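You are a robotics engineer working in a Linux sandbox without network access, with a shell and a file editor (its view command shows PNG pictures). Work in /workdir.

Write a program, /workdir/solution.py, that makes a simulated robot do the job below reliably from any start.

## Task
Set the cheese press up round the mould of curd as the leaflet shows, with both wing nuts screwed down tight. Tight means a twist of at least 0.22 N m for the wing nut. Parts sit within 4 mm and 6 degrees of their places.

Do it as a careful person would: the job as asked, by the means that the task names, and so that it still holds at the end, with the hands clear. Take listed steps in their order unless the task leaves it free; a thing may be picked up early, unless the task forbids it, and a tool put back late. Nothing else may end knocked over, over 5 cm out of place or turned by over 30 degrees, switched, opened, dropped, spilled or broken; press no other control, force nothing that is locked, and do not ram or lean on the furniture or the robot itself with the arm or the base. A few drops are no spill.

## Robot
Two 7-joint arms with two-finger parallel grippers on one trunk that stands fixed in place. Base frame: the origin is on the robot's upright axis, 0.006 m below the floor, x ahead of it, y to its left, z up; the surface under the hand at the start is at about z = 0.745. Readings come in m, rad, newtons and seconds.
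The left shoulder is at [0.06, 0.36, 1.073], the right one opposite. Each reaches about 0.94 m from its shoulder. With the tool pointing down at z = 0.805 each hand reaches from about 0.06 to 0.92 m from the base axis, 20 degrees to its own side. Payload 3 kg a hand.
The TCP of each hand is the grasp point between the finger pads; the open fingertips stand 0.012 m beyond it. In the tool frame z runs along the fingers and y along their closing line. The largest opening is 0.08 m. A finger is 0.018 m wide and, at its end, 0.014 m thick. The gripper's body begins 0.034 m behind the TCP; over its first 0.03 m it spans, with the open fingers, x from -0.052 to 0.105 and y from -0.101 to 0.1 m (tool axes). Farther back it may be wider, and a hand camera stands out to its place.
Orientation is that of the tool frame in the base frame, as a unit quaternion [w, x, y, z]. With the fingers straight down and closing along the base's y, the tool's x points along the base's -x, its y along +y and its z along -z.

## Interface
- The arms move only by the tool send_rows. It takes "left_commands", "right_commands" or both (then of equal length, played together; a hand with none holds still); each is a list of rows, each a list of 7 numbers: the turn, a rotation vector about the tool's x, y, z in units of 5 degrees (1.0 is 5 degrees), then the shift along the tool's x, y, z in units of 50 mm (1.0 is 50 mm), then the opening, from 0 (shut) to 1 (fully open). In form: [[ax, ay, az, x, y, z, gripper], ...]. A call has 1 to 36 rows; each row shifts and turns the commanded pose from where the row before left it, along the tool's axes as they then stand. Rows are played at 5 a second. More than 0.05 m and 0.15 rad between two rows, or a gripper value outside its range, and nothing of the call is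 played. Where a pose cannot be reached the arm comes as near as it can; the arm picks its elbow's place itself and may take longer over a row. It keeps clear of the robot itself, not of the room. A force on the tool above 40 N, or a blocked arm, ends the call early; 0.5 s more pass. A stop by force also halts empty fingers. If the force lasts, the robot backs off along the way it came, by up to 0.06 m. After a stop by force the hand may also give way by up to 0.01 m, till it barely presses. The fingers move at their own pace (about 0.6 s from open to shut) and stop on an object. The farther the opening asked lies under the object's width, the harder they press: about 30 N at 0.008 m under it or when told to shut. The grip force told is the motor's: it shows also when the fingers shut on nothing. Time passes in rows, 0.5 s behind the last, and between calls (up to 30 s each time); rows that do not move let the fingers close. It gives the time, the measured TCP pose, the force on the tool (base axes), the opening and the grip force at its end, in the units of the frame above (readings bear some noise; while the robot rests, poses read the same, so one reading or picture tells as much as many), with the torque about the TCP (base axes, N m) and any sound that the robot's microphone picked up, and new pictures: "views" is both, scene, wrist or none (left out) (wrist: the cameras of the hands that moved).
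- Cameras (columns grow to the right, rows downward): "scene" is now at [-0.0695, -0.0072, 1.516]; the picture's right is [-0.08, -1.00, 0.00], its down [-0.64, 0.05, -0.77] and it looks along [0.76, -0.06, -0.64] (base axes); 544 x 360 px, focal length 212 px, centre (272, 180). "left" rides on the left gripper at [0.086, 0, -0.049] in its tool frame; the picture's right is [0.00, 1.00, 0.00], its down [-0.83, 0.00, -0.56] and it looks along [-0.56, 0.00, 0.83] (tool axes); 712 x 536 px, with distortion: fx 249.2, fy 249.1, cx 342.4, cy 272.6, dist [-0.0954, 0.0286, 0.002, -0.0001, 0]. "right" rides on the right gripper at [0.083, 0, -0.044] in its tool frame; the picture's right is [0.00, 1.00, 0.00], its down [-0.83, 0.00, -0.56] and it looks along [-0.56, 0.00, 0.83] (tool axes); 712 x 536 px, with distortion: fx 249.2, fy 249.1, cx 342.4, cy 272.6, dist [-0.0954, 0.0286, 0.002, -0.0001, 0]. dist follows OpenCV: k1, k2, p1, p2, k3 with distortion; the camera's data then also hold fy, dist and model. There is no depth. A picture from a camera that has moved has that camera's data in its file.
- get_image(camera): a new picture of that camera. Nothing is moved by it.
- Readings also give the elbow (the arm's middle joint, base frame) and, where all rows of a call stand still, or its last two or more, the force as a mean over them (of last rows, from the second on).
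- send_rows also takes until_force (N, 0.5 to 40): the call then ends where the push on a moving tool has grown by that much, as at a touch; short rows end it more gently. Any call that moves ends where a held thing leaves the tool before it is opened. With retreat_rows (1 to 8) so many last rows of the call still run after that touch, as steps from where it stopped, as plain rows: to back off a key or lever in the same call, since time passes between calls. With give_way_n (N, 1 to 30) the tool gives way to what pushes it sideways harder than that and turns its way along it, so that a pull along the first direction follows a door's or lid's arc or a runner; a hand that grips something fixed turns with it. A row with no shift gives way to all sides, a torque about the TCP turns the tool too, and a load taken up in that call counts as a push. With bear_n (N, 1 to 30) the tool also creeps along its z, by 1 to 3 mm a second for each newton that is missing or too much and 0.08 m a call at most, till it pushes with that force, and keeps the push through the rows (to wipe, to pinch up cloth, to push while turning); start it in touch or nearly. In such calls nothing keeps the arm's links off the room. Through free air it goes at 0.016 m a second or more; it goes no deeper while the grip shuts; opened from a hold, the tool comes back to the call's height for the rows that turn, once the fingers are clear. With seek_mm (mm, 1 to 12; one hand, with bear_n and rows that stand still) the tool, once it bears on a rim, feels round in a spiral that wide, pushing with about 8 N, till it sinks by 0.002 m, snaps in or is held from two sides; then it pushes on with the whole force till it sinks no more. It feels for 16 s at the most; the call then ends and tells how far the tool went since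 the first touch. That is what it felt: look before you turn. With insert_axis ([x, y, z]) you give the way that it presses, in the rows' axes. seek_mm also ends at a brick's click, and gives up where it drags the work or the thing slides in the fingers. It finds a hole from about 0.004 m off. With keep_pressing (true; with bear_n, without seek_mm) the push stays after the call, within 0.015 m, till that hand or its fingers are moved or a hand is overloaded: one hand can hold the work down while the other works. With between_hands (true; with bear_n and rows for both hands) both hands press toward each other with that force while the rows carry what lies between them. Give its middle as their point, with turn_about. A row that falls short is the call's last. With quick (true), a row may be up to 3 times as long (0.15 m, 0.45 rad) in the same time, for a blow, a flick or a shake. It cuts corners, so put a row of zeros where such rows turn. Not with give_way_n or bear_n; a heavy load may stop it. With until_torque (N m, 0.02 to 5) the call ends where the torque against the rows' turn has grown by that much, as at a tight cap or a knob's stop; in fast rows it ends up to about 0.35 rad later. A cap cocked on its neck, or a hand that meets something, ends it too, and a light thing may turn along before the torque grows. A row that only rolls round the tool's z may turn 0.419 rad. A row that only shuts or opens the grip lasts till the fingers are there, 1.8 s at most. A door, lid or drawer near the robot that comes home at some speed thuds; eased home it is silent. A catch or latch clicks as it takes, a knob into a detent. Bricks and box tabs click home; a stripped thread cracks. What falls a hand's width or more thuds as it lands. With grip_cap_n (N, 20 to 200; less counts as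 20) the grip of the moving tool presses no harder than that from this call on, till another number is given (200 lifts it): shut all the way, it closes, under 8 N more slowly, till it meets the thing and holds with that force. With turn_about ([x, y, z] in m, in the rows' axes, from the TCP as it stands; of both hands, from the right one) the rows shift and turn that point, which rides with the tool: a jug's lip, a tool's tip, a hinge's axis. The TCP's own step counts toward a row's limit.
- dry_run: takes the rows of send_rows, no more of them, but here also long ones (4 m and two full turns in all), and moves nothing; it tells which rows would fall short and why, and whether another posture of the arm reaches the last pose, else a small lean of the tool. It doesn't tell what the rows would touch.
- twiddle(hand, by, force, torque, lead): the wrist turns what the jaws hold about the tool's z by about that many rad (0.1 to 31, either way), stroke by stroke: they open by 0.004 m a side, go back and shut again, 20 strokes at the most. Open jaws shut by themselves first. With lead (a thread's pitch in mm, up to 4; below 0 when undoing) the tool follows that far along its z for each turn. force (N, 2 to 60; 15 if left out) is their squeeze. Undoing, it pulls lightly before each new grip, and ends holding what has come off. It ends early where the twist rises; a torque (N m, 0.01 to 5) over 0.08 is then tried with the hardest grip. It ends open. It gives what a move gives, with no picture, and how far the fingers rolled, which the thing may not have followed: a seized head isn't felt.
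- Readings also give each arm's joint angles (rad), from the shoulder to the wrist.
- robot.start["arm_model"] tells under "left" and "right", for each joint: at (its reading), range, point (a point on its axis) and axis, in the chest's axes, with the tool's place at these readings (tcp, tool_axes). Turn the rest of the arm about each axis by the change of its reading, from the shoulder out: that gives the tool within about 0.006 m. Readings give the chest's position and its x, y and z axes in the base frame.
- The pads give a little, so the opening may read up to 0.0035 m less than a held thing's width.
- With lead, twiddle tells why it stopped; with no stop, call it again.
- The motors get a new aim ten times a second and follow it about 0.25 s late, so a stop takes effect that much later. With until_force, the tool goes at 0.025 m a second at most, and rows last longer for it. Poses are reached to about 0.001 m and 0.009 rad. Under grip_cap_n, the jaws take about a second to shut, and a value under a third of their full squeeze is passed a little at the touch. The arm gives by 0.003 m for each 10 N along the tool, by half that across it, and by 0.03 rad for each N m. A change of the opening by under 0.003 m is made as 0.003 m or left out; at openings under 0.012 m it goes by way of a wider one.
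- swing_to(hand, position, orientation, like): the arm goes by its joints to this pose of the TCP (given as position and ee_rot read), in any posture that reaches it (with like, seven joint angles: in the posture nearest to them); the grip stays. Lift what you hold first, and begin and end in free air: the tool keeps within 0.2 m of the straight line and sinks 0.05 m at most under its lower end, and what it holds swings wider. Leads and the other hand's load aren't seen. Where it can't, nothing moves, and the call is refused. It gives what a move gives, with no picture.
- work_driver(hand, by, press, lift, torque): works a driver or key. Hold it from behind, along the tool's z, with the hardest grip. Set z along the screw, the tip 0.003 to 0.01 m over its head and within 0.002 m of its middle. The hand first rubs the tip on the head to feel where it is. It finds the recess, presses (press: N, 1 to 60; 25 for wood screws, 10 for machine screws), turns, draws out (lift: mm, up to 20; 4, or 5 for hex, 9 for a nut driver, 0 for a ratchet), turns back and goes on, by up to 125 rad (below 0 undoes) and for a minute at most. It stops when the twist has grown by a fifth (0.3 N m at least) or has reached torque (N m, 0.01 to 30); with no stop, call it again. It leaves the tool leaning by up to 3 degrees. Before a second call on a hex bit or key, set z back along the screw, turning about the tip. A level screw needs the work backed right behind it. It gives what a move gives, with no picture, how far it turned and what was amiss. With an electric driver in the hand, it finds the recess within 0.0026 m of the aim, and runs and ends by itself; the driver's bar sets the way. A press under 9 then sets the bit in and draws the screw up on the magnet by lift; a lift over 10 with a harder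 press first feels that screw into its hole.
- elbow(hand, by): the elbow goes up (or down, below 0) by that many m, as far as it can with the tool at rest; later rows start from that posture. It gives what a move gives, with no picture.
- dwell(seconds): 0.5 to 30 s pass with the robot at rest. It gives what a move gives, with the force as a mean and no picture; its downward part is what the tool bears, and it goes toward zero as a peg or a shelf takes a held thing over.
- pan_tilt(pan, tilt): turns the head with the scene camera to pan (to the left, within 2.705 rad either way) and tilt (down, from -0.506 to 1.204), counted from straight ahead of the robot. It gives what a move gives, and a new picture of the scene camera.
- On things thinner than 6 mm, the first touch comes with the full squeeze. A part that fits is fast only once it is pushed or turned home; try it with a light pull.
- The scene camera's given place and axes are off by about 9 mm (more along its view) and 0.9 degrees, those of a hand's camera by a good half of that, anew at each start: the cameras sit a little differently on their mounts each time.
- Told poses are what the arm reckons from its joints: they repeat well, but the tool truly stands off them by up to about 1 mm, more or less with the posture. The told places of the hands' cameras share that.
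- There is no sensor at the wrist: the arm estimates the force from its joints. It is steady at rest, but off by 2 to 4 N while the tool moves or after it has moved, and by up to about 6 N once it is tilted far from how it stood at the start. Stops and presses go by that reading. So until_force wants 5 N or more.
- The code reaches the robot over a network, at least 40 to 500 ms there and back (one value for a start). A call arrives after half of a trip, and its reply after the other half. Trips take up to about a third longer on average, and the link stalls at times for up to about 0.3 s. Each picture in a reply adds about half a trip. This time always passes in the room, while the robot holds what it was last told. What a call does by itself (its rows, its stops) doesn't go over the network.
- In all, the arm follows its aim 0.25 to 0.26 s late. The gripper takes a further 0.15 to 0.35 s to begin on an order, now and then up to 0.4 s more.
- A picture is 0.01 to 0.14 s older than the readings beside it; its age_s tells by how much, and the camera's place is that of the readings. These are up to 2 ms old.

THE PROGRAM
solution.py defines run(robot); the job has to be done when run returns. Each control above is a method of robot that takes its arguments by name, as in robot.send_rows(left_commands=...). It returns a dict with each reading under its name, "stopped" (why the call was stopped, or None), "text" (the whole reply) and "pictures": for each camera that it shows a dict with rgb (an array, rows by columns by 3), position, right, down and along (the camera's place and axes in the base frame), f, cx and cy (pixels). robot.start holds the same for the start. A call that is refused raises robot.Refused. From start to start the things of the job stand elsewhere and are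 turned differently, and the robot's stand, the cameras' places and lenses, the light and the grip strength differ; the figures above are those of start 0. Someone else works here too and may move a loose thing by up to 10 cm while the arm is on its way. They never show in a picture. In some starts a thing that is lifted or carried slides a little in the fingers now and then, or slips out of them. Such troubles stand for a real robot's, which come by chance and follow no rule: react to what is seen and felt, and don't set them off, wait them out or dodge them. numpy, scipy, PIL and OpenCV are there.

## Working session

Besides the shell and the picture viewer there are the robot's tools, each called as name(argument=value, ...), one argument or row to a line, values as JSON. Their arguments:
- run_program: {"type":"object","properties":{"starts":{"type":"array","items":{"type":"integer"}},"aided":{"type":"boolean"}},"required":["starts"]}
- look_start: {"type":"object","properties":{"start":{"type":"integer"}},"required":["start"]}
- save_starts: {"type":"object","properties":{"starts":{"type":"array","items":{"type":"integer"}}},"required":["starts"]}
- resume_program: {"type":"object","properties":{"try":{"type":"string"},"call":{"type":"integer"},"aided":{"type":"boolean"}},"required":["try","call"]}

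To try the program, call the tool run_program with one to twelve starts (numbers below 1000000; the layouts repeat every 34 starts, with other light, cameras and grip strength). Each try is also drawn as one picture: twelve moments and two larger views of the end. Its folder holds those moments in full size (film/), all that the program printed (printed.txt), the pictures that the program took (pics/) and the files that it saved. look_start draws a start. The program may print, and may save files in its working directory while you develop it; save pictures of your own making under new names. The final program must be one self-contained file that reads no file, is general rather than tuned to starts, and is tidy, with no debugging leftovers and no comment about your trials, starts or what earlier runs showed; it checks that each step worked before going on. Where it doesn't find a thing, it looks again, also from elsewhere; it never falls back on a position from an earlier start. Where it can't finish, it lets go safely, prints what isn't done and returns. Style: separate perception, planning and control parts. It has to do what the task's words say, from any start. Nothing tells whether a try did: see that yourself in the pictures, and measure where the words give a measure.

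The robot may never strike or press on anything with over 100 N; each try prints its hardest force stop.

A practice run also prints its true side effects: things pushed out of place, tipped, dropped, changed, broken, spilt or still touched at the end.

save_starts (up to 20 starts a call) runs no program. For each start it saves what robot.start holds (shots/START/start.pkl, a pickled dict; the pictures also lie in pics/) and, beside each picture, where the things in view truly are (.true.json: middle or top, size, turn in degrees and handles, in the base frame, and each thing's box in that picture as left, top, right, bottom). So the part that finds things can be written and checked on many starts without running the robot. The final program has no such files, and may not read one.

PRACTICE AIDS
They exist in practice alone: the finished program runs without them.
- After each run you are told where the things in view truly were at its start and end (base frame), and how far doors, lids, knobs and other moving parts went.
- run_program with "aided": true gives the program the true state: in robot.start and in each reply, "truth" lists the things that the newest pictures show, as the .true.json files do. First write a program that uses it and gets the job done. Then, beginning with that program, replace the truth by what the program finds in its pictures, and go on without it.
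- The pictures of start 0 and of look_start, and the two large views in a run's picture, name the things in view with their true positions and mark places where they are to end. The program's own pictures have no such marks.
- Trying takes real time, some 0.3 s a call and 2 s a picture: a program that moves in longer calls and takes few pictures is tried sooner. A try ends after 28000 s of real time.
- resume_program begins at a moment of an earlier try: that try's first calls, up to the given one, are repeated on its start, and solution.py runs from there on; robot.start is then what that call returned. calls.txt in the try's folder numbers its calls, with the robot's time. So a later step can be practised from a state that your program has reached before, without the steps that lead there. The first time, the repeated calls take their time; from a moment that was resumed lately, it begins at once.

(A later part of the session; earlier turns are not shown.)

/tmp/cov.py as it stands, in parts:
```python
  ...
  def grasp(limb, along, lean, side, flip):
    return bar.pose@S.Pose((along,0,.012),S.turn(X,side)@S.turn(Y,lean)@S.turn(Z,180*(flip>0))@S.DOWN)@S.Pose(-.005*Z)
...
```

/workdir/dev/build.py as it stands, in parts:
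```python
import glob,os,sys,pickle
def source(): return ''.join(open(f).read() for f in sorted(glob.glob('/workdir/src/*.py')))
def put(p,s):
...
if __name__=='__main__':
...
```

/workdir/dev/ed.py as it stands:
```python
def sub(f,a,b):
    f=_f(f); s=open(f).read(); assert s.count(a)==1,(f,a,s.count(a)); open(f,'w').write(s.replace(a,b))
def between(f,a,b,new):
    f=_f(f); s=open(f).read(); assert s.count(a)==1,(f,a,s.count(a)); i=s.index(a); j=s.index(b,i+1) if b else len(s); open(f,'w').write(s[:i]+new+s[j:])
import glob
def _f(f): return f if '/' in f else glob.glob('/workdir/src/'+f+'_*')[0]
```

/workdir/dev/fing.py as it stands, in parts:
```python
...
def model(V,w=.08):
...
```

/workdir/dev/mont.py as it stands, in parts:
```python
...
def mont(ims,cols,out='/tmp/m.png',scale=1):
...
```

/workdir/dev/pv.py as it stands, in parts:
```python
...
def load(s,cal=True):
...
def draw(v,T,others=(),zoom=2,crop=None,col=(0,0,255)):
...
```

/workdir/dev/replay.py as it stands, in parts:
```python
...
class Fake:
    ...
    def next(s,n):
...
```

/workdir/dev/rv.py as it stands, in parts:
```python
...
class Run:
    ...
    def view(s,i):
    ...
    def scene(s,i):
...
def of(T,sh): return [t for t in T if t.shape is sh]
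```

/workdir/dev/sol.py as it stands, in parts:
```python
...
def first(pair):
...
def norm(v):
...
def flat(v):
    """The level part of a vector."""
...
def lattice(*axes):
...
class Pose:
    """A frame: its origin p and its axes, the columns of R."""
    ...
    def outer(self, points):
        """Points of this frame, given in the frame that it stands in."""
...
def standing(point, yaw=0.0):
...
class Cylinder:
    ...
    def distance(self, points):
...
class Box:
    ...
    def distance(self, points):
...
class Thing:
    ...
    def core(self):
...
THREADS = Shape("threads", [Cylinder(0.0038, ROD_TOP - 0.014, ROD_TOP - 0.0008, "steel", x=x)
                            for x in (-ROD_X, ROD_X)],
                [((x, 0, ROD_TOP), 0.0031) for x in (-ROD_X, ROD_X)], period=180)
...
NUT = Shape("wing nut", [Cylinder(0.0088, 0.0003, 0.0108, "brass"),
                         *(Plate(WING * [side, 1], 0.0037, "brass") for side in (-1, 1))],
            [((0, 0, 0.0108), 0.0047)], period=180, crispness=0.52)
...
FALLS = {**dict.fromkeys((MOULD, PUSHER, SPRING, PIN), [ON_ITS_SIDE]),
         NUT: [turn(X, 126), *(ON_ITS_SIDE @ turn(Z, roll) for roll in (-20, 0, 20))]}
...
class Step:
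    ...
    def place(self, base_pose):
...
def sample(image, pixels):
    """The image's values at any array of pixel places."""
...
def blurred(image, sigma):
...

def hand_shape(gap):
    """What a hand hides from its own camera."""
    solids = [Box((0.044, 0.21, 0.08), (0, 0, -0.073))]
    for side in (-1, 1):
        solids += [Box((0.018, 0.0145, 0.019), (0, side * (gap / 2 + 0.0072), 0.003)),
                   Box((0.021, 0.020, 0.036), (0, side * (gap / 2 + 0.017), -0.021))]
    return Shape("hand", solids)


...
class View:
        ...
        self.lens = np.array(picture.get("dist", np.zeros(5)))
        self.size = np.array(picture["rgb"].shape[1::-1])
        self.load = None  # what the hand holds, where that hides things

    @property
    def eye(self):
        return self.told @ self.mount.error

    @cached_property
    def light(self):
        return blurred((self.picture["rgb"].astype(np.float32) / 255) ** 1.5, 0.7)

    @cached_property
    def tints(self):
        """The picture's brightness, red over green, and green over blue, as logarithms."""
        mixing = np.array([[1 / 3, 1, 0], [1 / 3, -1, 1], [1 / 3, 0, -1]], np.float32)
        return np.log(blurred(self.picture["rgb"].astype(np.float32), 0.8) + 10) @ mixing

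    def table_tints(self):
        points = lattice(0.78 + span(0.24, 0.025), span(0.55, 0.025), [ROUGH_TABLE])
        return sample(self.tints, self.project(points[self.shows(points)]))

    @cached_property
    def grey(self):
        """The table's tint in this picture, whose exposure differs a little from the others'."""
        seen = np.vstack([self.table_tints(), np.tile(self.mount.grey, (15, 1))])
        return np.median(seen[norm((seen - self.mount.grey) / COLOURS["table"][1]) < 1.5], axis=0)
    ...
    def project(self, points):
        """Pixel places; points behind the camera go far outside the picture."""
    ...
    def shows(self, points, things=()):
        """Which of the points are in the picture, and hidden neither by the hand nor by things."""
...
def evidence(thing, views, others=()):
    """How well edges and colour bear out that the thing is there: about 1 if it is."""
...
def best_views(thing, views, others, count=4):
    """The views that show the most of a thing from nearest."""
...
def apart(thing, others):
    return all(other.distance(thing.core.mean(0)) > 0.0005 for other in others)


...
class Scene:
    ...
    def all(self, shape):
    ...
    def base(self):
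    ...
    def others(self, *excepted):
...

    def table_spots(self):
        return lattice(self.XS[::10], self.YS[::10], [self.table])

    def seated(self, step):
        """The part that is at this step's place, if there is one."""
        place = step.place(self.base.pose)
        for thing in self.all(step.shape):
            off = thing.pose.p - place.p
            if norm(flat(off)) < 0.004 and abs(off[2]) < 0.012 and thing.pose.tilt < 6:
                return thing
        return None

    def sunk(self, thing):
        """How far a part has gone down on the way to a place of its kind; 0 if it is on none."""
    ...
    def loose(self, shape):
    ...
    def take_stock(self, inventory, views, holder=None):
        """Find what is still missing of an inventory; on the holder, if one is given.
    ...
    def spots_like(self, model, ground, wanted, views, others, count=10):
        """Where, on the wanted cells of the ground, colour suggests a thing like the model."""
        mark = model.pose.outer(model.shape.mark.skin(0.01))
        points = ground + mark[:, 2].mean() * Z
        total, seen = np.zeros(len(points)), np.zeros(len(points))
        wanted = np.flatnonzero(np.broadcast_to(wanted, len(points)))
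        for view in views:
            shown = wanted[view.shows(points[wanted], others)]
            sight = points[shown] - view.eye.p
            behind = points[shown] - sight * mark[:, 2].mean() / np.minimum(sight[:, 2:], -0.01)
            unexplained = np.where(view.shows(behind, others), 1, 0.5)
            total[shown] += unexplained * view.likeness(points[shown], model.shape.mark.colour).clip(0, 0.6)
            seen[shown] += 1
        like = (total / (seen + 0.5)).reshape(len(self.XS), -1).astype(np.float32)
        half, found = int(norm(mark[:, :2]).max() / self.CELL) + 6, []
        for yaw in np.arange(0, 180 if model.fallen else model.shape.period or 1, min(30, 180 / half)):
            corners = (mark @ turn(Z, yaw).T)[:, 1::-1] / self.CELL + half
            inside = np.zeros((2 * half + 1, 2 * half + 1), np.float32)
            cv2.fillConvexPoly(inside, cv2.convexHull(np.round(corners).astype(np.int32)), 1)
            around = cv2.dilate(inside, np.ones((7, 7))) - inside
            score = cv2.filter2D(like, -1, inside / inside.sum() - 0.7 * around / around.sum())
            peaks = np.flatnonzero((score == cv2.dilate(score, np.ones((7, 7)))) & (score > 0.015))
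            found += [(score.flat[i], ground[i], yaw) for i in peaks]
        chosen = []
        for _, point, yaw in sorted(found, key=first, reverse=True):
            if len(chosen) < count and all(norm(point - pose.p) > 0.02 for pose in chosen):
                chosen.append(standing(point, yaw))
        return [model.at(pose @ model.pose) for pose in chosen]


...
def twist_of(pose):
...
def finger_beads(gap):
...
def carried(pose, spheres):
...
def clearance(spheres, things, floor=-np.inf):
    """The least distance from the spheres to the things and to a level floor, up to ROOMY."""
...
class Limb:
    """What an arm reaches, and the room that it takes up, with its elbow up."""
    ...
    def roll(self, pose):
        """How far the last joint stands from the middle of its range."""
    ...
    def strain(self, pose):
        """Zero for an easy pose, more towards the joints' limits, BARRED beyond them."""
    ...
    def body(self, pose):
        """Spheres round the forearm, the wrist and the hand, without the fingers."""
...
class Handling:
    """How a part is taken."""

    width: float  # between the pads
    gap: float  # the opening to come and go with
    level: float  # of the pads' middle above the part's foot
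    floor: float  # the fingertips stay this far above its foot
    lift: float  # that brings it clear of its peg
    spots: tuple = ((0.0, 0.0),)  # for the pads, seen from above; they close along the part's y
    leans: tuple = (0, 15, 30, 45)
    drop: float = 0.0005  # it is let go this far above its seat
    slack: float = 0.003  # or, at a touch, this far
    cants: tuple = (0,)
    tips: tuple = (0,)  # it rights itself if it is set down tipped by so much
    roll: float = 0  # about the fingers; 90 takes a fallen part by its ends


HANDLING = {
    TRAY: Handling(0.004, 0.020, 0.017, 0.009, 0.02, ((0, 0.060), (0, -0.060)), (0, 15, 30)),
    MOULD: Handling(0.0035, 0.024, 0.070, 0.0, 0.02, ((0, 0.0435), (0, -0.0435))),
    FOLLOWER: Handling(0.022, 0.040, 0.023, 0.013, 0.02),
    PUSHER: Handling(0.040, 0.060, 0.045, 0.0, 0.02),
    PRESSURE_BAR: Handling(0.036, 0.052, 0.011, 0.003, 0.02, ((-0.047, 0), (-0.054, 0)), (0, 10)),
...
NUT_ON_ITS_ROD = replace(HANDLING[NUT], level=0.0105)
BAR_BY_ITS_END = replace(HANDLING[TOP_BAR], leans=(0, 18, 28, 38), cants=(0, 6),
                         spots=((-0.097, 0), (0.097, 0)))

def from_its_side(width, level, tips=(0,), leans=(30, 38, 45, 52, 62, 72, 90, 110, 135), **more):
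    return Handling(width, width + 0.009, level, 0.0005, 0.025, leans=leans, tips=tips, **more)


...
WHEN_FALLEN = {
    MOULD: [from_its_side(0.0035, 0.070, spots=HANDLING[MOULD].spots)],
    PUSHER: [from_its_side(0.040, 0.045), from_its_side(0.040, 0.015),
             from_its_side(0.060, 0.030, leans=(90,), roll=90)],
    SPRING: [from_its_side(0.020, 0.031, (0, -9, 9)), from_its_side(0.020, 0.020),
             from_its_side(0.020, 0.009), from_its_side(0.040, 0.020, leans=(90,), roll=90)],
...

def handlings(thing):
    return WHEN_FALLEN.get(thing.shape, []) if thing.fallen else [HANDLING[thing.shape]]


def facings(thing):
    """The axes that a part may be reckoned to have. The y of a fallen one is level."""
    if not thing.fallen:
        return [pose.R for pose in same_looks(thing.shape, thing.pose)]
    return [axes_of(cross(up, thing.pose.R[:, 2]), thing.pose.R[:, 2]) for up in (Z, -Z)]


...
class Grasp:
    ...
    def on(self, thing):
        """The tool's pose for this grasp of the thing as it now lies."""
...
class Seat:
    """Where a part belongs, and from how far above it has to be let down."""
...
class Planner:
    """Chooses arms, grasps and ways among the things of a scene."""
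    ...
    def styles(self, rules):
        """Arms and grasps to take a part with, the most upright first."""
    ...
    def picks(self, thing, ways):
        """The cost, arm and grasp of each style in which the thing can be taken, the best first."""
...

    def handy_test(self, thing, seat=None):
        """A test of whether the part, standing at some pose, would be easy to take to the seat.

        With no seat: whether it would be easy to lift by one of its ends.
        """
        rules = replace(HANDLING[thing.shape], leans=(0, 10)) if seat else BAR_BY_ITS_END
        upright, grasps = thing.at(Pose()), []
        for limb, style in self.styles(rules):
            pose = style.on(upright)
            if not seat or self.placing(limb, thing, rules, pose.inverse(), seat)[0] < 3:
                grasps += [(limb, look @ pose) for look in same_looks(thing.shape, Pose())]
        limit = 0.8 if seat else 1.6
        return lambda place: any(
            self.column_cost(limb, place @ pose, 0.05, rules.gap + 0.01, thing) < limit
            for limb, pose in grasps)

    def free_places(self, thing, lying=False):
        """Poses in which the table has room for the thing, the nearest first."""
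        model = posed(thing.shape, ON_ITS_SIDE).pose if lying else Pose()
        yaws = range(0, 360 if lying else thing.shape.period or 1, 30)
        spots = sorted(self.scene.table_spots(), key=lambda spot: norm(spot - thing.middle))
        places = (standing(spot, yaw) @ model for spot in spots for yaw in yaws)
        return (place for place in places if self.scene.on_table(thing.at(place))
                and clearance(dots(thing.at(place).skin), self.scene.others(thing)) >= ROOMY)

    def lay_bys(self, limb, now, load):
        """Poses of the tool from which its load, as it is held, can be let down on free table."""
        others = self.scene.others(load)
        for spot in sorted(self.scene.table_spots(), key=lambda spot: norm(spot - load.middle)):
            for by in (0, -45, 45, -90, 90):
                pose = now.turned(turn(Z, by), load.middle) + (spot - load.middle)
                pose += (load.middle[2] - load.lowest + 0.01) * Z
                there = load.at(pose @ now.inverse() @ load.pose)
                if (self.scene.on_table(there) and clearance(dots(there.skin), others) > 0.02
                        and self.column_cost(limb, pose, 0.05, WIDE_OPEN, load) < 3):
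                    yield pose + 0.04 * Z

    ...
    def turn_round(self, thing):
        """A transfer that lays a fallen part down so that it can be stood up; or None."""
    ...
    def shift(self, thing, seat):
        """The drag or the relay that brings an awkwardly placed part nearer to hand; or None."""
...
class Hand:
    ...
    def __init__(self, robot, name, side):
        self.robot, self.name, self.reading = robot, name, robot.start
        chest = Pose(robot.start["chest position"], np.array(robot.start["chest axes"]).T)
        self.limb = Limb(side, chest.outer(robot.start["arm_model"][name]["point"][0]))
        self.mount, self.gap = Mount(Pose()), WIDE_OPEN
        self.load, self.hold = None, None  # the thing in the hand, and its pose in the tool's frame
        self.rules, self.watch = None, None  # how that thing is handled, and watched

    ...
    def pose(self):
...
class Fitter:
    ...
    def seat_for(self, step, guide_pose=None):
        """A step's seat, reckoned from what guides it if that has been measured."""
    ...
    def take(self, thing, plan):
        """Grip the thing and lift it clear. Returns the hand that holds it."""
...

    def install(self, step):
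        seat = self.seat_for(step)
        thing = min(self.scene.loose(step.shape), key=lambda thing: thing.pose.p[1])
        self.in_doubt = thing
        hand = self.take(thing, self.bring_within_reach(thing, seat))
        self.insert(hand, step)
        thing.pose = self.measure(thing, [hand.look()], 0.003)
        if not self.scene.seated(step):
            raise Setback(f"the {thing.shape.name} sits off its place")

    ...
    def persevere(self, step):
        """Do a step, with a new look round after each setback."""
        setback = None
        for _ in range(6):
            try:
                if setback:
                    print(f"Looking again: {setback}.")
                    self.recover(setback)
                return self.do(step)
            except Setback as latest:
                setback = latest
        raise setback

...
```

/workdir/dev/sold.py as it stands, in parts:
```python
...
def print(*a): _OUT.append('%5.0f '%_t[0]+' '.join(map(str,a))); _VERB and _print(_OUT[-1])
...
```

View /tmp/m.png

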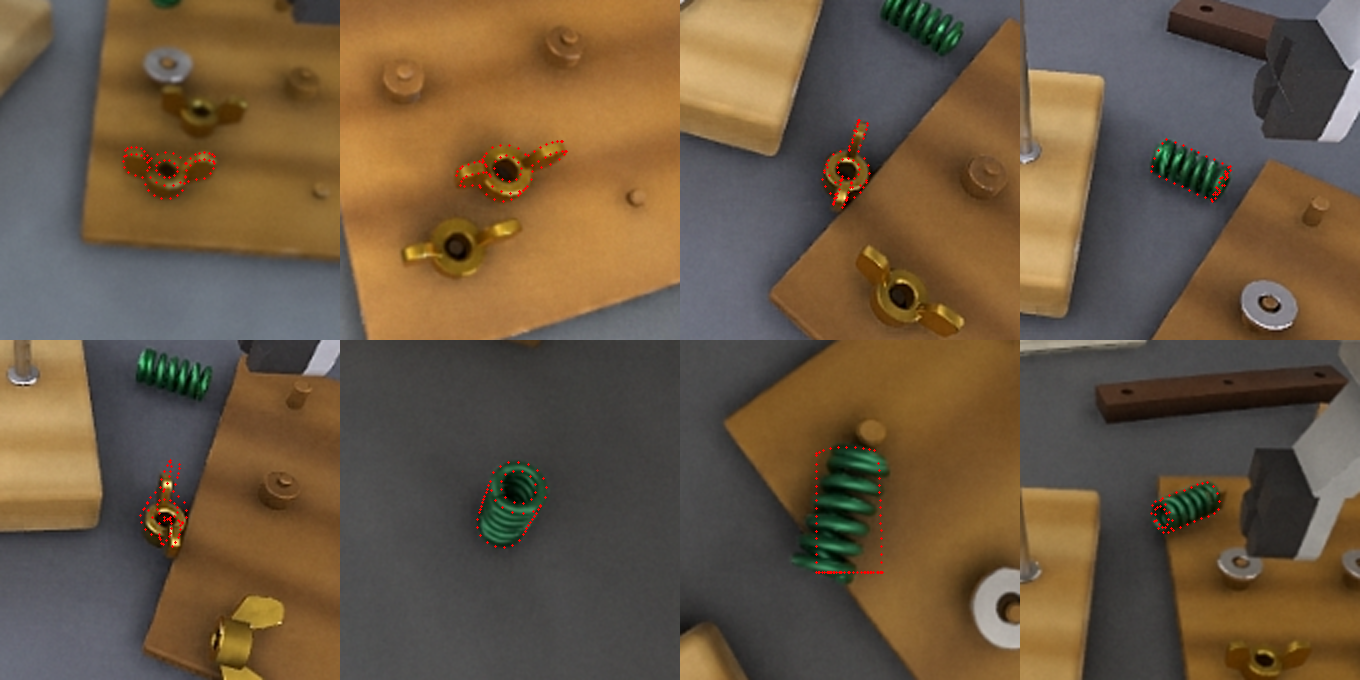

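```bash
cd /workdir/dev && cat > why.py <<'E'
from rv import *
def setup(r,i,sh,near=None):
    R=Run(r); sc=R.scene(i); st=list(R.D['states'].values())[0]['start']; ch=S.Pose(st['chest position'],np.array(st['chest axes']).T)
    P=S.Planner(sc,[S.Limb(s,ch.outer(st['arm_model'][n]['point'][0])) for n,s in (('left',1),('right',-1))])
    p=R.view(near or i).hand.pose.p; t=min(of(sc.things,sh),key=lambda t:S.norm(S.flat(t.pose.p-p))); step=next(s for s in S.STEPS if s.shape is sh)
    return sc,P,t,S.Seat(step.place(sc.base.pose),step.entry-step.level)
def why(sc,P,t,ways):
    o=[]
    for l,s in [x for h in ways for x in P.styles(h)]:
        for f in S.facings(t):
            g=S.replace(s,facing=f); p=g.on(t); st=max(l.strain(p),l.strain(p+.05*S.Z)); oth=sc.others(t)
            b=min((S.clearance(l.body(p),[x],sc.table),x.shape.name) for x in oth); fi=min((S.clearance(S.carried(p,S.finger_beads(g.rules.gap)),[x]),x.shape.name) for x in oth)
            o.append((min(b[0]-.002,fi[0]-.001)-.01*(st>=100),'RL'[l.side>0],g.lean,g.rules.level,g.rules.roll,'tw %.0f roll %.0f st %.0f'%(S.twist_of(p),l.roll(p),st),round(1000*b[0]),b[1],round(1000*fi[0]),fi[1]))
    for x in sorted(o,reverse=True)[:6]: print(x[1:])
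E
python - <<'E'
from why import *
sc,P,t,seat=setup('022_start11',176,S.SPRING,174); print(t.middle,t.pose.R[:,2],sc.base.pose.p); pk=P.picks(t,S.handlings(t)); print([(round(c,1),l.side,g.lean,g.rules.level,g.rules.roll) for c,l,g in pk]); why(sc,P,t,S.handlings(t))
print(len(list(P.free_places(t))),len(list(P.free_places(t,True))), P.turn_round(t))
E
```

```text
[ 0.75 -0.2   0.75] [-0.19 -0.98 -0.  ] [ 0.67 -0.04  0.74]
[]
('R', -62, 0.031, 0, 'tw -101 roll -117 st 0', 0, 'peg', 11, 'fittings board')
('R', -62, 0.02, 0, 'tw -101 roll -118 st 0', -1, 'peg', 20, 'fittings board')
('L', -72, 0.031, 0, 'tw -101 roll -9 st 107', 8, 'peg', 11, 'fittings board')
('L', -72, 0.02, 0, 'tw -101 roll -9 st 107', 8, 'press base', 22, 'fittings board')
('R', -45, 0.031, 0, 'tw -101 roll -98 st 0', -4, 'peg', 9, 'fittings board')
('R', -52, 0.031, 0, 'tw -101 roll -105 st 0', -6, 'peg', 10, 'fittings board')
143 1446 None
```

```bash
cd /workdir/dev && for a in "1 1880 2043" "6 718 1100" "7 691 1050" "9 2000 2327" "11 1937 2350"; do set -- $a; echo "## $1"; W=130 ./lg 022_start$1 $2 $3 | grep 'take\|touch\|hold\|Look\|FAIL\|shut' | sed 's/ag [0-9.>]*//; s/(0.0, 0.0)//' | awk '/take/{p=($0~/8[0-9]>|9[0-9]>/); if(p) printf "\n"; else printf " >>T"} /Look|FAIL/{printf " %s",$NF; next} p{$1=""; printf "%s",$0}' | sed 's/hold \[\([0-9]*\)\][^T]*T~\?/h\1/g; s/yaw -\?[0-9.]*//g; s/\[[-0-9., ]*\]//g'; echo; done
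```

```text
## 1
 fingers
 take R 0.01 0 tilt 89>90 lean -90 cost 2.4 twist 107 shut 0.0066 36.8 hold  (-3.0 -0.0 -0.0) 0.0° hold  (0.0 -0.0 -0.0) -0.0°
 take R 0.075 0 tilt 86>0 lean -52 cost 2.9 twist 90 shut 0.015 37.1 h338
## 6
 >>T fingers
 take R 0.03 0 tilt 88>90 lean -90 cost 2.6 twist 123 shut 0.0068 32.6 h116 (-2.2 3.1 1.1)  tilt 89/87 h117 (-2.6 2.2 0.4)  tilt 90/89
 take R 0.075 0 tilt 86>0 lean -52 cost 2.0 twist 120 shut 0.0146 32.8 h120 (-1.7 0.9 1.4)  tilt 88/87 h121 (-0.2 -0.4 -0.2)  tilt 1 >>T expected
 take R 0.075 0 tilt 88>0 lean 72 cost 2.0 twist -42 shut 0.0148 32.7 h138 (-1.2 1.4 2.7)  tilt 87/87 h139 (0.0 0.1 0.3)  tilt 1 >>T fingers
 take R 0.075 0 tilt 80>0 lean 72 cost 1.6 twist 66 shut 0.0148 33.2 h158 (-0.9 -0.0 2.5)  tilt 79/80 h159 (1.0 -0.1 -0.1)  tilt 1 fingers h160 (0.3 -0.7 -0.6)  tilt 1
## 7
 >>T fingers
 take R 0.01 0 tilt 84>90 lean -90 cost 3.8 twist 112 touch (0.5 0.3 4.6)  pin
 take R 0.01 0 tilt 88>90 lean 110 cost 3.3 twist -68 shut 0.0068 28.1 h137 (-2.5 1.4 1.6)  tilt 88/87 h138 (-2.3 1.5 0.0)  tilt 90/89
 take R 0.075 0 tilt 86>0 lean 72 cost 2.1 twist -60 shut 0.0149 27.7 h141 (-0.8 0.1 2.0)  tilt 88/87 h142 (0.8 0.4 -0.9)  tilt 1 touch (0.1 -0.1 1.4)  >>T expected
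 take R 0.05 0 tilt 87>0 lean 72 cost 2.3 twist 44 shut 0.0071 28.2 h159 (-1.0 -1.6 1.7)  tilt 87/87 h160 (0.4 0.7 -0.7)  tilt 1 touch (0.0 0.0 2.1)  >>T fingers >>T
## 9
 >>T fingers
 take R 0.05 0 tilt 81>0 lean 72 cost 5.3 twist -81 shut 0.007 41.9 h338 (-2.8 -1.1 -1.3)  tilt 81/87 h339 (1.1 -2.7 -1.6) /6 >>T expected
 take R 0.03 0 tilt 82>90 lean -72 cost 1.9 twist -73 shut 0.0067 42.0 h356 (2.1 -1.8 0.4)  tilt 78/80 fingers
 take R 0.05 0 tilt 80>0 lean 72 cost 3.1 twist 105 shut 0.007 42.7 h372 (1.4 1.6 1.7)  tilt 81/80 h373 (-0.1 0.5 -2.0)  tilt 1 >>T fingers
## 11
 >>T fingers
 take R 0.075 0 tilt 86>0 lean 72 cost 3.0 twist -65 shut 0.0144 34.2 h349 (-1.8 -0.9 1.1)  tilt 84/87 h350 (-1.5 -1.8 -0.3)  tilt 2 touch (-0.3 0.4 3.1)  >>T fingers
 take R 0.05 0 tilt 88>0 lean 72 cost 4.7 twist 124 shut 0.007 35.3 h369 (1.1 -2.5 2.3)  tilt 86/87 h370 (-0.3 -0.0 0.7) touch (-0.3 -0.1 3.9)  >>T fingers
 take R 0.05 0 tilt 87>0 lean -45 cost 3.9 twist 82 shut 0.0066 35.2 h389 (1.6 -1.0 1.2)  tilt 87/87 h390 (-1.6 -0.2 -0.0) touch (0.7 -0.1 3.8)  >>T
```

```bash
cd /workdir/dev && cat tscene.py falltest.py && python - <<'E'
from ed import *
sub('d','''    return all(other.distance(thing.core.mean(0)) > 0.0005 for other in others)''','''    return all(other.distance(thing.core.mean(0)) > 0.0005 and norm(other.middle - thing.middle) > 0.012
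               for other in others)''')
sub('e','leans=(30, 38, 45, 52, 62, 72, 90, 110, 135)','leans=(*range(30, 91, 6), 100, 110, 120, 135)')
between('e','def handlings(thing):','def facings','''def handlings(thing):
    """The ways to take a part as it lies, the usual one first."""
    usual = HANDLING[thing.shape]
    if thing.fallen:
        return WHEN_FALLEN.get(thing.shape, [])
    return [usual, replace(usual, gap=usual.width + 0.007), *NUT_BY_ITS_WINGS * (thing.shape is NUT)]


''')
sub('e','BAR_BY_ITS_END = ','''NUT_BY_ITS_WINGS = [Handling(0.0037, 0.013, 0.018, 0.012, 0.025, ((-0.016, 0), (0.016, 0))),
                    Handling(0.039, 0.047, 0.017, 0.010, 0.025, leans=(0,), roll=90)]
BAR_BY_ITS_END = ''')
sub('e','''        yaws = range(0, 360 if lying else thing.shape.period or 1, 30)
        spots = sorted(self.scene.table_spots(), key=lambda spot: norm(spot - thing.middle))
        places = (standing(spot, yaw) @ model for spot in spots for yaw in yaws)''','''        yaws = range(0, 360 if lying else thing.shape.period or 1, 30)
        places = (standing(spot, yaw) @ model for spot in self.scene.spots_for(thing) for yaw in yaws)''')
sub('e','sorted(self.scene.table_spots(), key=lambda spot: norm(spot - load.middle)):','self.scene.spots_for(load):')
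between('d','    def table_spots(self):','    def seated','''    def spots_for(self, thing):
        """Points of the table, the nearest first; for what may roll, those by the edge last."""
        spots = lattice(self.XS[::10], self.YS[::10], [self.table])
        brink = np.maximum(self.bounds[0][0] + 0.12 - spots[:, 0], 0) * (thing.shape in FALLS)
        return spots[np.argsort(norm(spots - thing.middle) + 3 * brink)]

''')
between('f','    def install(self, step):','        hand = self.take(thing, self.bring','''    def install(self, step):
        seat = self.seat_for(step)
        thing = self.in_doubt = self.planner.next_part(step.shape)
''')
sub('e','''    def handy_test(self''','''    def next_part(self, shape):
        """Of the loose parts of a kind: one that is half fitted, else one that can be taken."""
        return min(self.scene.loose(shape), key=lambda thing: (
            -self.scene.sunk(thing), not self.picks(thing, handlings(thing)[:1]), thing.pose.p[1]))

    def handy_test(self''')
sub('f','''        setback = None
        for _ in range(6):''','''        setback = None
        for _ in range(10):''')
E
python lint.py; python - <<'E'
from why import *
for r,i,sh in (('022_start6',96,S.NUT),('022_start9',253,S.NUT),('022_start11',272,S.NUT),('022_start11',174,S.SPRING)):
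    sc,P,t,seat=setup(r,i+2,sh,i); t0=time.time(); p=P.shift(t,seat); print(p and (p.limb.side,p.grasp.rules.width,p.grasp.rules.gap,p.grasp.lean,round(p.cost,1),p.seat.pose.p,p.seat.pose.tilt),time.time()-t0,sc.bounds[0])
E
```

```text
import build, sol as S, numpy as np, tools_truth as tt, time, sys, cv2, pickle
np.set_printoptions(precision=3,suppress=True,linewidth=200)
SH={s.name:s for s in vars(S).values() if isinstance(s,S.Shape)}; SH['cheese press base']=S.BASE
L=[S.Limb(1,np.array([.06,.36,1.073])),S.Limb(-1,np.array([.06,-.36,1.073]))]
def scene(n,upto=0):
    T={}
    for t in tt.truth(n):
        if t['name'] in SH and t['name']!='leaflet': T[t['name'],round(t['centre'][0],2),round(t['centre'][1],2)]=S.Thing(SH[t['name']],S.standing([*t['centre'][:2],t['foot_top_z'][0]],t['yaw']))
    s=S.Scene(.74)
    for t in T.values(): s.add(t)
    far=max(t.skin[:,0].max() for t in s.things if abs(t.pose.p[1]-s.base.pose.p[1])<.33)
    D=pickle.load(open('/workdir/dev/leaflets.pkl','rb'))
    s.add(S.Thing(S.LEAFLET,S.standing([*D[n]['centre'][:2],s.table],D[n]['yaw']) if n in D else S.standing([far+.03+.096,s.base.pose.p[1],s.table],-90)))
    s.stake_out()
    for st in S.STEPS[:upto]:
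        c=s.loose(st.shape)
        if c: c[0].pose=st.place(s.base.pose)
    return s,S.Planner(s,L)
from tscene import *
rng=np.random.default_rng(int(sys.argv[1]))
for k in range(int(sys.argv[2])):
    i=rng.choice([3,5,10,12]); n=rng.integers(34); sc,P=scene(n,i); st=S.STEPS[i]; t=sc.loose(st.shape)[0]; seat=S.Seat(st.place(sc.base.pose),st.entry-st.level)
    A=S.FALLS[t.shape]; p0=t.pose.p
    while 1:
        t.pose=S.standing(p0+rng.normal(0,.04,3),rng.uniform(0,360))@S.posed(t.shape,A[rng.integers(len(A))]).pose; t.pose=sc.resting(t,sc.others(t)).pose
        if t.middle[2]<sc.table+.021 and t.fallen: break
    msg='%d %s tilt %.0f head %.0f:'%(n,t.shape.name,t.pose.tilt,S.bearing(t.pose.R[:,2]))
    for _ in range(4):
        if not t.fallen: break
        t0=time.time(); d=P.shift(t,seat)
        if not d: msg+=' NONE %.0fs'%(time.time()-t0); break
        g=d.grasp.on(t); hold=g.inverse()@t.pose; c,e=P.placing(d.limb,t,d.grasp.rules,hold,d.seat); t1=time.time()
        rm=[1000*S.clearance(d.limb.body(x),sc.others(t),sc.table) for x in (g,e)]
        t.pose=(g+.025*S.Z)@hold; r=P.route(d.limb,g+.025*S.Z,e+.018*S.Z,.02,t); t.pose=g@hold; r0=P.route(d.limb,P.rest_pose(d.limb),g+.045*S.Z,.03); t.pose=e@hold; t.pose=sc.resting(t,sc.others(t)).pose
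        msg+=' [%s lean%d tilts %d/%d room %d/%d c%.1f way %d%d -> %.0f, %.0f+%.0fs]'%('RL'[d.limb.side>0],d.grasp.lean,180-g.tilt,180-e.tilt,*rm,d.cost,len(r0 or []),len(r or []),t.pose.tilt,t1-t0,time.time()-t1)
    tr=not t.fallen and P.transfer(t,seat); print(msg,tr and 'ok %.1f'%tr.cost,flush=True)
(-1, 0.0037, 0.013, 0, np.float64(0.3), array([ 0.8 , -0.44,  0.75]), 0.0) 0.346768856048584 [ 0.6  -0.48  0.74]
(-1, 0.0037, 0.013, 0, np.float64(0.4), array([ 0.64, -0.48,  0.73]), 0.0) 1.4330816268920898 [ 0.56 -0.48  0.73]
(-1, 0.0037, 0.013, 0, np.float64(0.8), array([ 0.72, -0.52,  0.74]), 0.0) 1.3971803188323975 [ 0.6  -0.53  0.74]
(-1, 0.02, 0.028999999999999998, -66, np.float64(5.3), array([ 0.84, -0.18,  0.75]), 90.0) 7.165197372436523 [ 0.6  -0.53  0.74]
```

```bash
cd /workdir/dev && python - <<'E'
from ed import *
sub('d','''            if norm(flat(off)) < 0.004 and abs''','''            if norm(flat(off)) < leeway and abs''')
sub('d','''        place = step.place(self.base.pose)
        for thing in self.all(step.shape):''','''        place, leeway = step.place(self.base.pose), 0.006 if step.guide is THREADS else 0.004
        for thing in self.all(step.shape):''')
E
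W=150 ./lg 022_start9 572 720 | grep -v 'homed' | head -24; for s in 3 4 5 10 11 13 14 15 16 17 18 19; do echo -n "$s: "; W=200 ./lg 023_start$s | awk '/== install/{p=($0~/ bar /); if(p) printf " [%s]",$4} p&&/ slide /{printf " slide c%s",$(NF-2)} p&&/ take /{printf " T c%s",$(NF-2)} p&&/entered False|lowered False/{printf " %s-",$2} END{print ""}'; done; grep -ah 'entered False\|lowered False' ../runs/023*/log.txt | head -20; grep -ah '#' ../runs/023*/log.txt | grep -v twiddle | sed 's/[-0-9.]\+/N/g' | cut -c1-200 | sort | uniq -c | sort -rn | head -12
```

```text
  572 == drop pressure bar 0 call 335
  572  slide pressure bar R at -82 (8.4 -13.6 0.0) turn 5 cost 35.2 lean 56
  609   shut 0.0 28.4
  615   measure pressure bar [111] (0.1 -0.2 0.0) -0.0° ev 1.12  T (-0.4 0.2 0.4) yaw 0.4
  616   measure pressure bar [112] (0.3 -0.6 0.0) 0.0° ev 1.17  T (-0.1 -0.4 0.4) yaw 0.5
  620   touch (0.2 0.6 7.9) [-0.2, -3.9, 1.6]
  623   measure pressure bar [113] (1.7 -0.9 0.0) -1.9° ev 1.16  T (-1.0 -1.1 0.4) yaw -0.4
  623  slide pressure bar L at 82 (-0.8 19.5 0.0) turn -2 cost 14.5 lean 32
  659   shut 0.0 32.8
  664   measure pressure bar [114] (0.4 1.1 0.0) -0.0° ev 1.15  T (-0.6 -0.0 0.4) yaw -0.4
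  667   measure pressure bar [115] (-0.4 0.3 0.0) 0.0° ev 1.19  T (-1.0 0.3 0.4) yaw -0.4
  671   touch (1.4 -0.5 8.2) [1.1, -1.4, 1.4]
  674   measure pressure bar [116] (-0.4 0.5 0.0) 0.5° ev 1.18  T (-0.1 0.5 0.4) yaw 0.3
  674  slide top bar R at -84 (-9.3 -155.5 0.0) turn -15 cost 1.1 lean 11
  712   shut 0.0 28.3
  717   measure top bar [117] (-0.2 0.4 0.0) 0.0° ev 0.89  T (-0.6 0.4 0.4) yaw 0.4
  719   measure top bar [118] (0.5 -0.1 0.0) 0.1° ev 0.95  T (-0.1 0.3 0.4) yaw 0.5
3:  [pressure] slide c0.5 slide c2.2 T c2.3 [top] T c0.9
4:  [pressure] slide c1.1 T c2.9 entered- [top] slide c1.3 T c1.1
5:  [pressure] slide c0.9 slide c2.3 T c2.7 [top] T c3.5
10:  [pressure] slide c1.7 T c3.1 [top] slide c0.8 T c1.6
11:  [pressure] slide c1.0 T c3.0 [top] slide c0.6 T c2.4
13:  [pressure] slide c1.1 T c2.9 [pressure] T c4.3 [top] T c2.7
14:  [pressure] slide c1.0 T c3.3 [top] slide c2.3 T c1.5
15:  [pressure] slide c1.3 T c3.2 [top] slide c1.6 T c1.7
16:  [pressure] slide c2.2 T c2.9 [top] slide c14.7 slide c4.1 T c3.5
17:  [pressure] T c4.8 T c2.3 [top] T c1.1 entered- entered-
18:  [pressure] T c4.6 T c2.4 [top] slide c2.0 T c1.8
19:  [pressure] slide c1.1 T c4.0 T c2.4 [top] T c0.7
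  527   entered False (-0.2 0.2 -2.0) lean 1.3
  598   entered False (0.2 -0.0 -1.4) lean 0.2
  503   entered False (0.4 0.4 -7.1) lean 5.4
  513   entered False (0.2 0.8 -6.6) lean 4.8
  493   entered False (0.4 0.9 -2.0) lean 7.2
  500   entered False (-2.9 -1.3 -1.0) lean 2.3
  580   entered False (0.0 0.7 -1.6) lean 0.5
  401   entered False (0.5 -0.7 -6.1) lean 1.9
      3   N    # send_rows ['stopped in row N (left hand): the held thing left the tool; the commanded pose is now the measured one']
      2  N    # send_rows ['heard: thud']
      2  N    # send_rows ['heard: thud', 'stopped in row N (right hand): the held thing left the tool; the commanded pose is now the measured one']
      2   N    # send_rows ['stopped in row N (right hand): the held thing left the tool; the commanded pose is now the measured one']
      1   N    # send_rows ['right hand out of reach, approached as far as the arm can: row N (row N: the arm is stretched; short by N m and N rad)']
      1   N    # send_rows ['heard: thud', 'stopped in row N (right hand): the held thing left the tool; the commanded pose is now the measured one']
      1   N    # send_rows ['heard: thud', 'stopped in row N (left hand): the held thing left the tool; the commanded pose is now the measured one']
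```

```bash
cd /workdir/dev && python lint.py; (timeout 550 python t2.py 0 1 2 3 4 5 2>&1 | cut -c1-170 | tail -14) & (timeout 550 python t2.py 6 7 8 9 10 11 2>&1 | cut -c1-170 | tail -14); wait; python build.py
```

```text
0 27s [] dT 0.4 bas 103 (34) lea 113 (59) boa 109 (61) tra 112 (10) mou 105/3mm (24) bar 99 (54) bar 105 (39) dis 95 (36) blo 107 (42) pin 91 (4) spr 112 109 (0) was 114 
1 26s [] dT 0.2 bas 98 (23) lea 96/4mm (54) boa 99 (53) tra 110 (11) mou 99 (19) bar 109 (45) bar 105 (30) dis 90 (30) blo 95 (16) pin 104 (8) spr 113 118 (0) was 115 115
2 26s [] dT 0.0 bas 97 (23) lea 109/3mm (58) boa 103 (54) tra 111 (30) mou 85/5mm (11) bar 101 (47) bar 106 (34) dis 97 (33) blo 103 (16) pin 102 (7) spr 105 111 (0) was 
3 27s ['wing nut'] dT -0.3 bas 101 (44) lea 104 (44) boa 104 (28) tra 110 (22) mou 109 (15) bar 104 (47) bar 105 (42) dis 91 (40) blo 104 (28) pin 77 (4) spr 110 113 (0) 
4 27s ['wing nut'] dT 0.9 bas 97 (17) lea 111/3mm (70) boa 105 (57) tra 114 (14) mou 106 (12) bar 105 (36) bar 112 (42) dis 96 (35) blo 98 (32) pin 85 (5) spr 113 111 (0)
5 27s [] dT 1.1 bas 96 (15) lea 103/3mm (55) boa 104 (47) tra 112 (35) mou 106 (24) bar 100 (36) bar 105 (42) dis 97 (38) blo 88 (20) pin 83 (6) spr 109 111 (0) was 110 1
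6 28s ['wing nut'] dT 1.3 bas 95 (15) lea 110/4mm (54) boa 101 (60) tra 112 (33) mou 102 (27) bar 95 (51) bar 106 (71) dis 94 (34) blo 93 (43) pin 86 (4) spr 108 101 (0) 
7 25s [] dT 0.5 bas 96 (21) lea 93 (67) boa 97 (15) tra 113 (27) mou 101 (15) bar 105 (19) bar 106 (41) dis 100 (39) blo 101 (31) pin 99 (8) spr 114 111 (0) was 120 116 (
8 27s ['wing nut'] dT -0.4 bas 97 (17) lea 113/4mm (69) boa 104 (55) tra 115 (34) mou 103 (27) bar 99 (34) bar 106 (42) dis 98 (36) blo 100 (31) pin 91 (5) spr 116 115 (0
9 27s [] dT -0.0 bas 97 (26) lea 109/3mm (60) boa 109 (56) tra 110 (12) mou 105 (19) bar 98 (51) bar 105 (29) dis 84 (37) blo 94 (50) pin 93 (6) spr 119 120 (0) was 117 1
10 27s [] dT -0.2 bas 97 (22) lea 110/3mm (58) boa 102 (25) tra 107 (2) mou 102 (13) bar 107 (56) bar 107 (39) dis 92 (34) blo 91 (25) pin 105 (5) spr 106 118 (0) was 116
11 26s ['wing nut'] dT -1.0 bas 100 (20) lea 109/4mm (62) boa 106 (29) tra 106 (31) mou 99 (18) bar 104 (29) bar 105 (40) dis 98 (33) blo 58 (26) pin 91 (5) spr 109 115 (
```

```bash
cd /workdir/dev && cat t2.py; ls ../shots | wc -l; python - <<'E'
from rv import *
for s in (3,4,5,10,11,13,14,15,16,17,18,19):
    R=Run(f'023_start{s}'); T=R.view(14).things; V=[R.view(i) for i in range(5,13)]; o='%2d grey %s'%(s,V[-1].grey)
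    for sh in (S.BASE,S.BOARD,S.NUT,S.SPRING,S.TRAY):
        c=np.vstack([S.sample(v.tints,v.project(t.core[v.shows(t.core,[x for x in T if x is not t])]))-v.grey for t in of(T,sh) for v in (V[-3:] if sh.extent<.05 else V)]); m=np.median(c,0); o+=' %s %.2f %.2f'%(sh.name[-4:],*m[1:])
    print(o)
E
```

```text
from pv import *
o0=S.sighting
def sg(g,*a):
    f=o0(g,*a)
    if not sc.log or sc.log[-1][0] is not g.shape: sc.log.append((g.shape,[]))
    sc.log[-1][1].append(f); return f
S.sighting=sg
for s in map(int,sys.argv[1:]):
    V,M,T=load(s); sc=S.Scene(.74); sc.log=[]; t0=time.time(); SV=[v for v in V if v.tag=='survey']; miss=sc.take_stock(S.LARGE_THINGS,SV)+sc.take_stock(S.FITTINGS,[V[11]]+V[18:],sc.all(S.BOARD)[0])
    print(s,'%.0fs'%(time.time()-t0),miss,'dT %.1f'%(1000*(sc.table-min(t.pose.p[2] for t in T))),end=' ')
    for sh,f in sc.log:
        o=[];bad=0
        for q,t in f:
            c=min((x for x in T if x.shape is sh),key=lambda x:S.norm(x.pose.p-t.pose.p));e=S.norm((c.pose.p-t.pose.p)[:2])*1000;a=S.wrap(t.pose.yaw-c.pose.yaw,sh.period) if sh.period else 0
            if t in sc.things: o.append('%d'%(100*q)+('/%.0fmm'%e if e>2.5 else '')+('/%.0f°'%a if abs(a)>3 else ''))
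            elif e>10: bad=max(bad,q)
            elif sh.name in miss: o.append('LOW%.2f'%q)
        print(sh.name.split()[-1][:3],*o,'(%d)'%(100*bad),end=' ')
    print(flush=True)
34
 3 grey [ 4.61 -0.07 -0.02] base 0.22 0.29 oard 0.27 0.57  nut 0.26 0.76 ring -0.56 0.51 tray -0.18 -0.38
 4 grey [ 4.51 -0.04 -0.05] base 0.20 0.26 oard 0.30 0.58  nut 0.24 1.40 ring -0.65 0.52 tray -0.32 -0.44
 5 grey [ 4.67 -0.02 -0.06] base 0.28 0.27 oard 0.28 0.55  nut 0.30 0.86 ring -0.66 0.47 tray -0.25 -0.37
10 grey [ 4.67  0.01 -0.01] base 0.21 0.24 oard 0.24 0.45  nut 0.26 0.89 ring -0.63 0.37 tray -0.39 -0.34
11 grey [ 4.69 -0.02 -0.1 ] base 0.20 0.44 oard 0.34 0.58  nut 0.27 0.98 ring -0.73 0.60 tray -0.34 -0.27
13 grey [ 4.65  0.01 -0.08] base 0.19 0.26 oard 0.28 0.29  nut 0.27 0.63 ring -0.56 0.51 tray -0.29 -0.40
14 grey [ 4.54 -0.01 -0.04] base 0.19 0.40 oard 0.33 0.64  nut 0.29 1.25 ring -0.84 0.66 tray -0.22 -0.40
15 grey [ 4.87 -0.03 -0.02] base 0.21 0.32 oard 0.34 0.49  nut 0.36 0.98 ring -0.58 0.50 tray -0.23 -0.36
16 grey [ 4.49  0.01 -0.04] base 0.22 0.21 oard 0.32 0.34  nut 0.28 0.67 ring -0.62 0.61 tray -0.30 -0.36
17 grey [ 4.64 -0.03 -0.01] base 0.22 0.32 oard 0.39 0.31  nut 0.41 0.95 ring -0.65 0.55 tray -0.38 -0.42
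18 grey [ 4.63 -0.03  0.01] base 0.19 0.37 oard 0.35 0.31  nut 0.27 1.47 ring -0.74 0.49 tray -0.42 -0.37Traceback (most recent call last):
  File "<stdin>", line 5, in <module>
    return _nx.concatenate(arrs, 0, dtype=dtype, casting=casting)
           ~~~~~~~~~~~~~~~^^^^^^^^^^^^^^^^^^^^^^^^^^^^^^^^^^^^^^^
ValueError: need at least one array to concatenate
```

```bash
cd /workdir/dev && python - <<'E'
from ed import *
between('c','''    @cached_property
    def tints(self):''','    def table_tints','''    @cached_property
    def tints(self):
        return tints_of(self.picture["rgb"])

    @cached_property
    def oddness(self):
        """From 0 to 1: how much each pixel stands out from its surroundings."""
        around = tints_of(cv2.medianBlur(self.picture["rgb"].astype(np.uint8), 61))
        return 1 - np.exp(-0.5 * norm((self.tints - around) / (0.25, 0.08, 0.14)) ** 2)

''')
sub('c','''def hand_shape(gap):''','''def tints_of(rgb):
    """A picture's brightness, red over green, and green over blue, as logarithms."""
    mixing = np.array([[1 / 3, 1, 0], [1 / 3, -1, 1], [1 / 3, 0, -1]], np.float32)
    return np.log(blurred(rgb.astype(np.float32), 0.8) + 10) @ mixing


def hand_shape(gap):''')
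sub('d','''            total[shown] += unexplained''','''            if model.shape is NUT:  # brass may have much the same tint as wood
                unexplained *= sample(view.oddness, view.project(points[shown]))
            total[shown] += unexplained''')
E
cat > t6.py <<'E'
"fittings survey on the close views of real runs"
from rv import *
o0=S.sighting
def sg(g,*a): f=o0(g,*a); log.append(f); return f
S.sighting=sg
for r in sys.argv[1:]:
    R=Run(r); T=R.view(14).things; sc=R.scene(12); sc.things=[t for t in sc.things if t.shape in [x[0] for x in S.LARGE_THINGS]]; log=[]
    miss=sc.take_stock(S.FITTINGS,[R.view(i) for i in (10,11,12)],sc.all(S.BOARD)[0]); o=f'{r} {miss}'
    for sh in (S.PIN,S.SPRING,S.WASHER,S.NUT):
        L=[f for f in log if f[1].shape is sh]; o+=' %s'%sh.name[-3:]+''.join(' %d@%d'%(100*q,i) for i,(q,t) in enumerate(L) if t in sc.things)+' (%d)'%(100*max([0]+[q for q,t in L if min(S.norm(t.pose.p-x.pose.p) for x in of(T,sh))>.012]))
    print(o,flush=True)
E
python t6.py 023_start{3,4,5,10,11,13} 022_start{1,6,7} & python t6.py 023_start{14,15,16,17,18,19} 022_start{8,9}; wait; (python t2.py 0 2 3 4 & python t2.py 6 8 11; wait) | sed 's/dT.*blo/blo/'
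```

```text
023_start3 [] pin 112@0 (3) ing 104@0 104@1 (0) her 108@0 109@1 (17) nut 94@1 87@2 (25)
023_start14 [] pin 112@0 (8) ing 109@0 107@1 (0) her 114@0 116@1 (19) nut 81@0 76@3 (48)
023_start4 [] pin 115@0 (4) ing 104@0 108@1 (0) her 116@0 114@1 (20) nut 106@0 119@3 (43)
023_start15 [] pin 105@0 (10) ing 115@0 112@1 (0) her 109@0 111@1 (13) nut 109@0 117@1 (23)
023_start16 [] pin 117@0 (8) ing 110@0 113@1 (0) her 115@0 117@1 (11) nut 111@0 104@1 (24)
023_start5 [] pin 112@0 (4) ing 108@0 111@1 (0) her 113@0 111@1 (15) nut 105@0 120@1 (26)
023_start17 [] pin 118@0 (15) ing 116@0 113@1 (0) her 117@0 115@1 (12) nut 116@0 126@1 (12)
023_start10 [] pin 116@0 (5) ing 105@0 110@1 (0) her 113@0 114@1 (17) nut 119@0 107@1 (24)
023_start18 [] pin 108@0 (11) ing 119@0 121@1 (0) her 117@0 116@1 (13) nut 126@0 108@1 (9)
023_start11 [] pin 113@0 (8) ing 116@0 110@1 (0) her 118@0 113@1 (4) nut 67@0 113@1 (36)
023_start13 [] pin 113@0 (9) ing 114@0 108@1 (0) her 114@0 116@1 (15) nut 101@0 98@1 (13)
022_start1 [] pin 108@0 (8) ing 107@0 109@1 (0) her 111@0 115@1 (11) nut 112@0 104@1 (28)
022_start6 [] pin 91@0 (5) ing 99@0 103@1 (1) her 112@0 114@1 (18) nut 88@0 91@2 (46)
022_start7 [] pin 114@0 (6) ing 112@0 113@1 (0) her 118@0 114@1 (24) nut 113@0 129@1 (32)
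0 28s [] blo 107 (42) pin 91 (4) spr 112 109 (0) was 114 116 (9) nut 99 106 (22) 
6 29s [] blo 93 (43) pin 86 (4) spr 108 101 (0) was 112 114 (8) nut 85 87 (18) 
2 27s [] blo 103 (16) pin 102 (7) spr 105 111 (0) was 117 117 (15) nut 74 91 (25) 
8 28s [] blo 100 (31) pin 91 (5) spr 116 115 (0) was 118 117 (9) nut 104 100 (30) 
3 27s [] blo 104 (28) pin 77 (4) spr 110 113 (0) was 114 118 (16) nut 110 101 (26) 
11 27s [] blo 58 (26) pin 91 (5) spr 109 115 (0) was 119 116 (12) nut 110 114 (25) 
4 26s [] blo 98 (32) pin 85 (5) spr 113 111 (0) was 116 113 (7) nut 97 107 (22) Traceback (most recent call last):
  File "/workdir/dev/t6.py", line 10, in <module>
    L=[f for f in log if f[1].shape is sh]; o+=' %s'%sh.name[-3:]+''.join(' %d@%d'%(100*q,i) for i,(q,t) in enumerate(L) if t in sc.things)+' (%d)'%(100*max([0]+[q for q,t in L if min(S.norm(t.pose.p-x.pose.p) for x in of(T,sh))>.012]))
                                                                                                                                                                                    ~~~^^^^^^^^^^^^^^^^^^^^^^^^^^^^^^^^^^^^^^^^^^^^^
ValueError: min() iterable argument is empty
```

```bash
cd /workdir/dev && python - <<'E'
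from rv import *
R=Run('023_start19')
for i in (9,10,13,14,20,21,23,24): print(i,[n[-5:] for n,p,q in R.D['views'][i]['things']])
T=R.view(26).things; V=[R.view(i) for i in range(10)]
for t in T:
    if t.shape.mark.colour and t.shape.extent>.035: o=[x for x in T if x is not t]; print(t.shape.name,'%.2f'%S.evidence(t,S.best_views(t,V,o),o),end='; ')
R=Run('023_start11'); T=R.view(14).things; t=of(T,S.NUT); ims=[draw(R.view(i),t,T,2,crop=(220,160,(t[0].middle+t[1].middle)/2)) for i in (10,11,12)]
R=Run('023_start14'); T=R.view(14).things; t=of(T,S.NUT); ims+=[draw(R.view(i),t,T,2,crop=(220,160,(t[0].middle+t[1].middle)/2)) for i in (10,11,12)]
mont(ims,3)
E
```

```text
9 []
10 [' base', 'aflet', 'board', ' tray', 'mould', 'e bar', ' disc', 'block']
13 [' base', 'aflet', 'board', ' tray', 'mould', 'e bar', ' disc', 'block']
14 [' base', 'aflet', 'board', ' tray', 'mould', 'e bar', ' disc', 'block']
20 [' base', 'aflet', 'board', ' tray', 'mould', 'e bar', ' disc', 'block', 'p bar']
21 [' base', 'aflet', 'board', ' tray', 'mould', 'e bar', ' disc', 'block', 'p bar']
23 [' base', 'aflet', 'board', ' tray', 'mould', 'e bar', ' disc', 'block', 'p bar', 'e pin', 'ocket', 'pring', 'peg', 'pring', 'peg', 'asher', 'estal', 'asher', 'estal', 'g nut', 'g nut', ' room']
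24 [' base', 'aflet', 'board', ' tray', 'mould', 'e bar', ' disc', 'block', 'p bar', 'e pin', 'ocket', 'pring', 'peg', 'pring', 'peg', 'asher', 'estal', 'asher', 'estal', 'g nut', 'g nut', ' room']
press base 0.94; leaflet 1.15; fittings board 0.98; cheese mould 1.04; pressure bar 0.96; follower disc 1.01; pusher block 0.97; top bar 0.93; gauge pin 1.42; 
```

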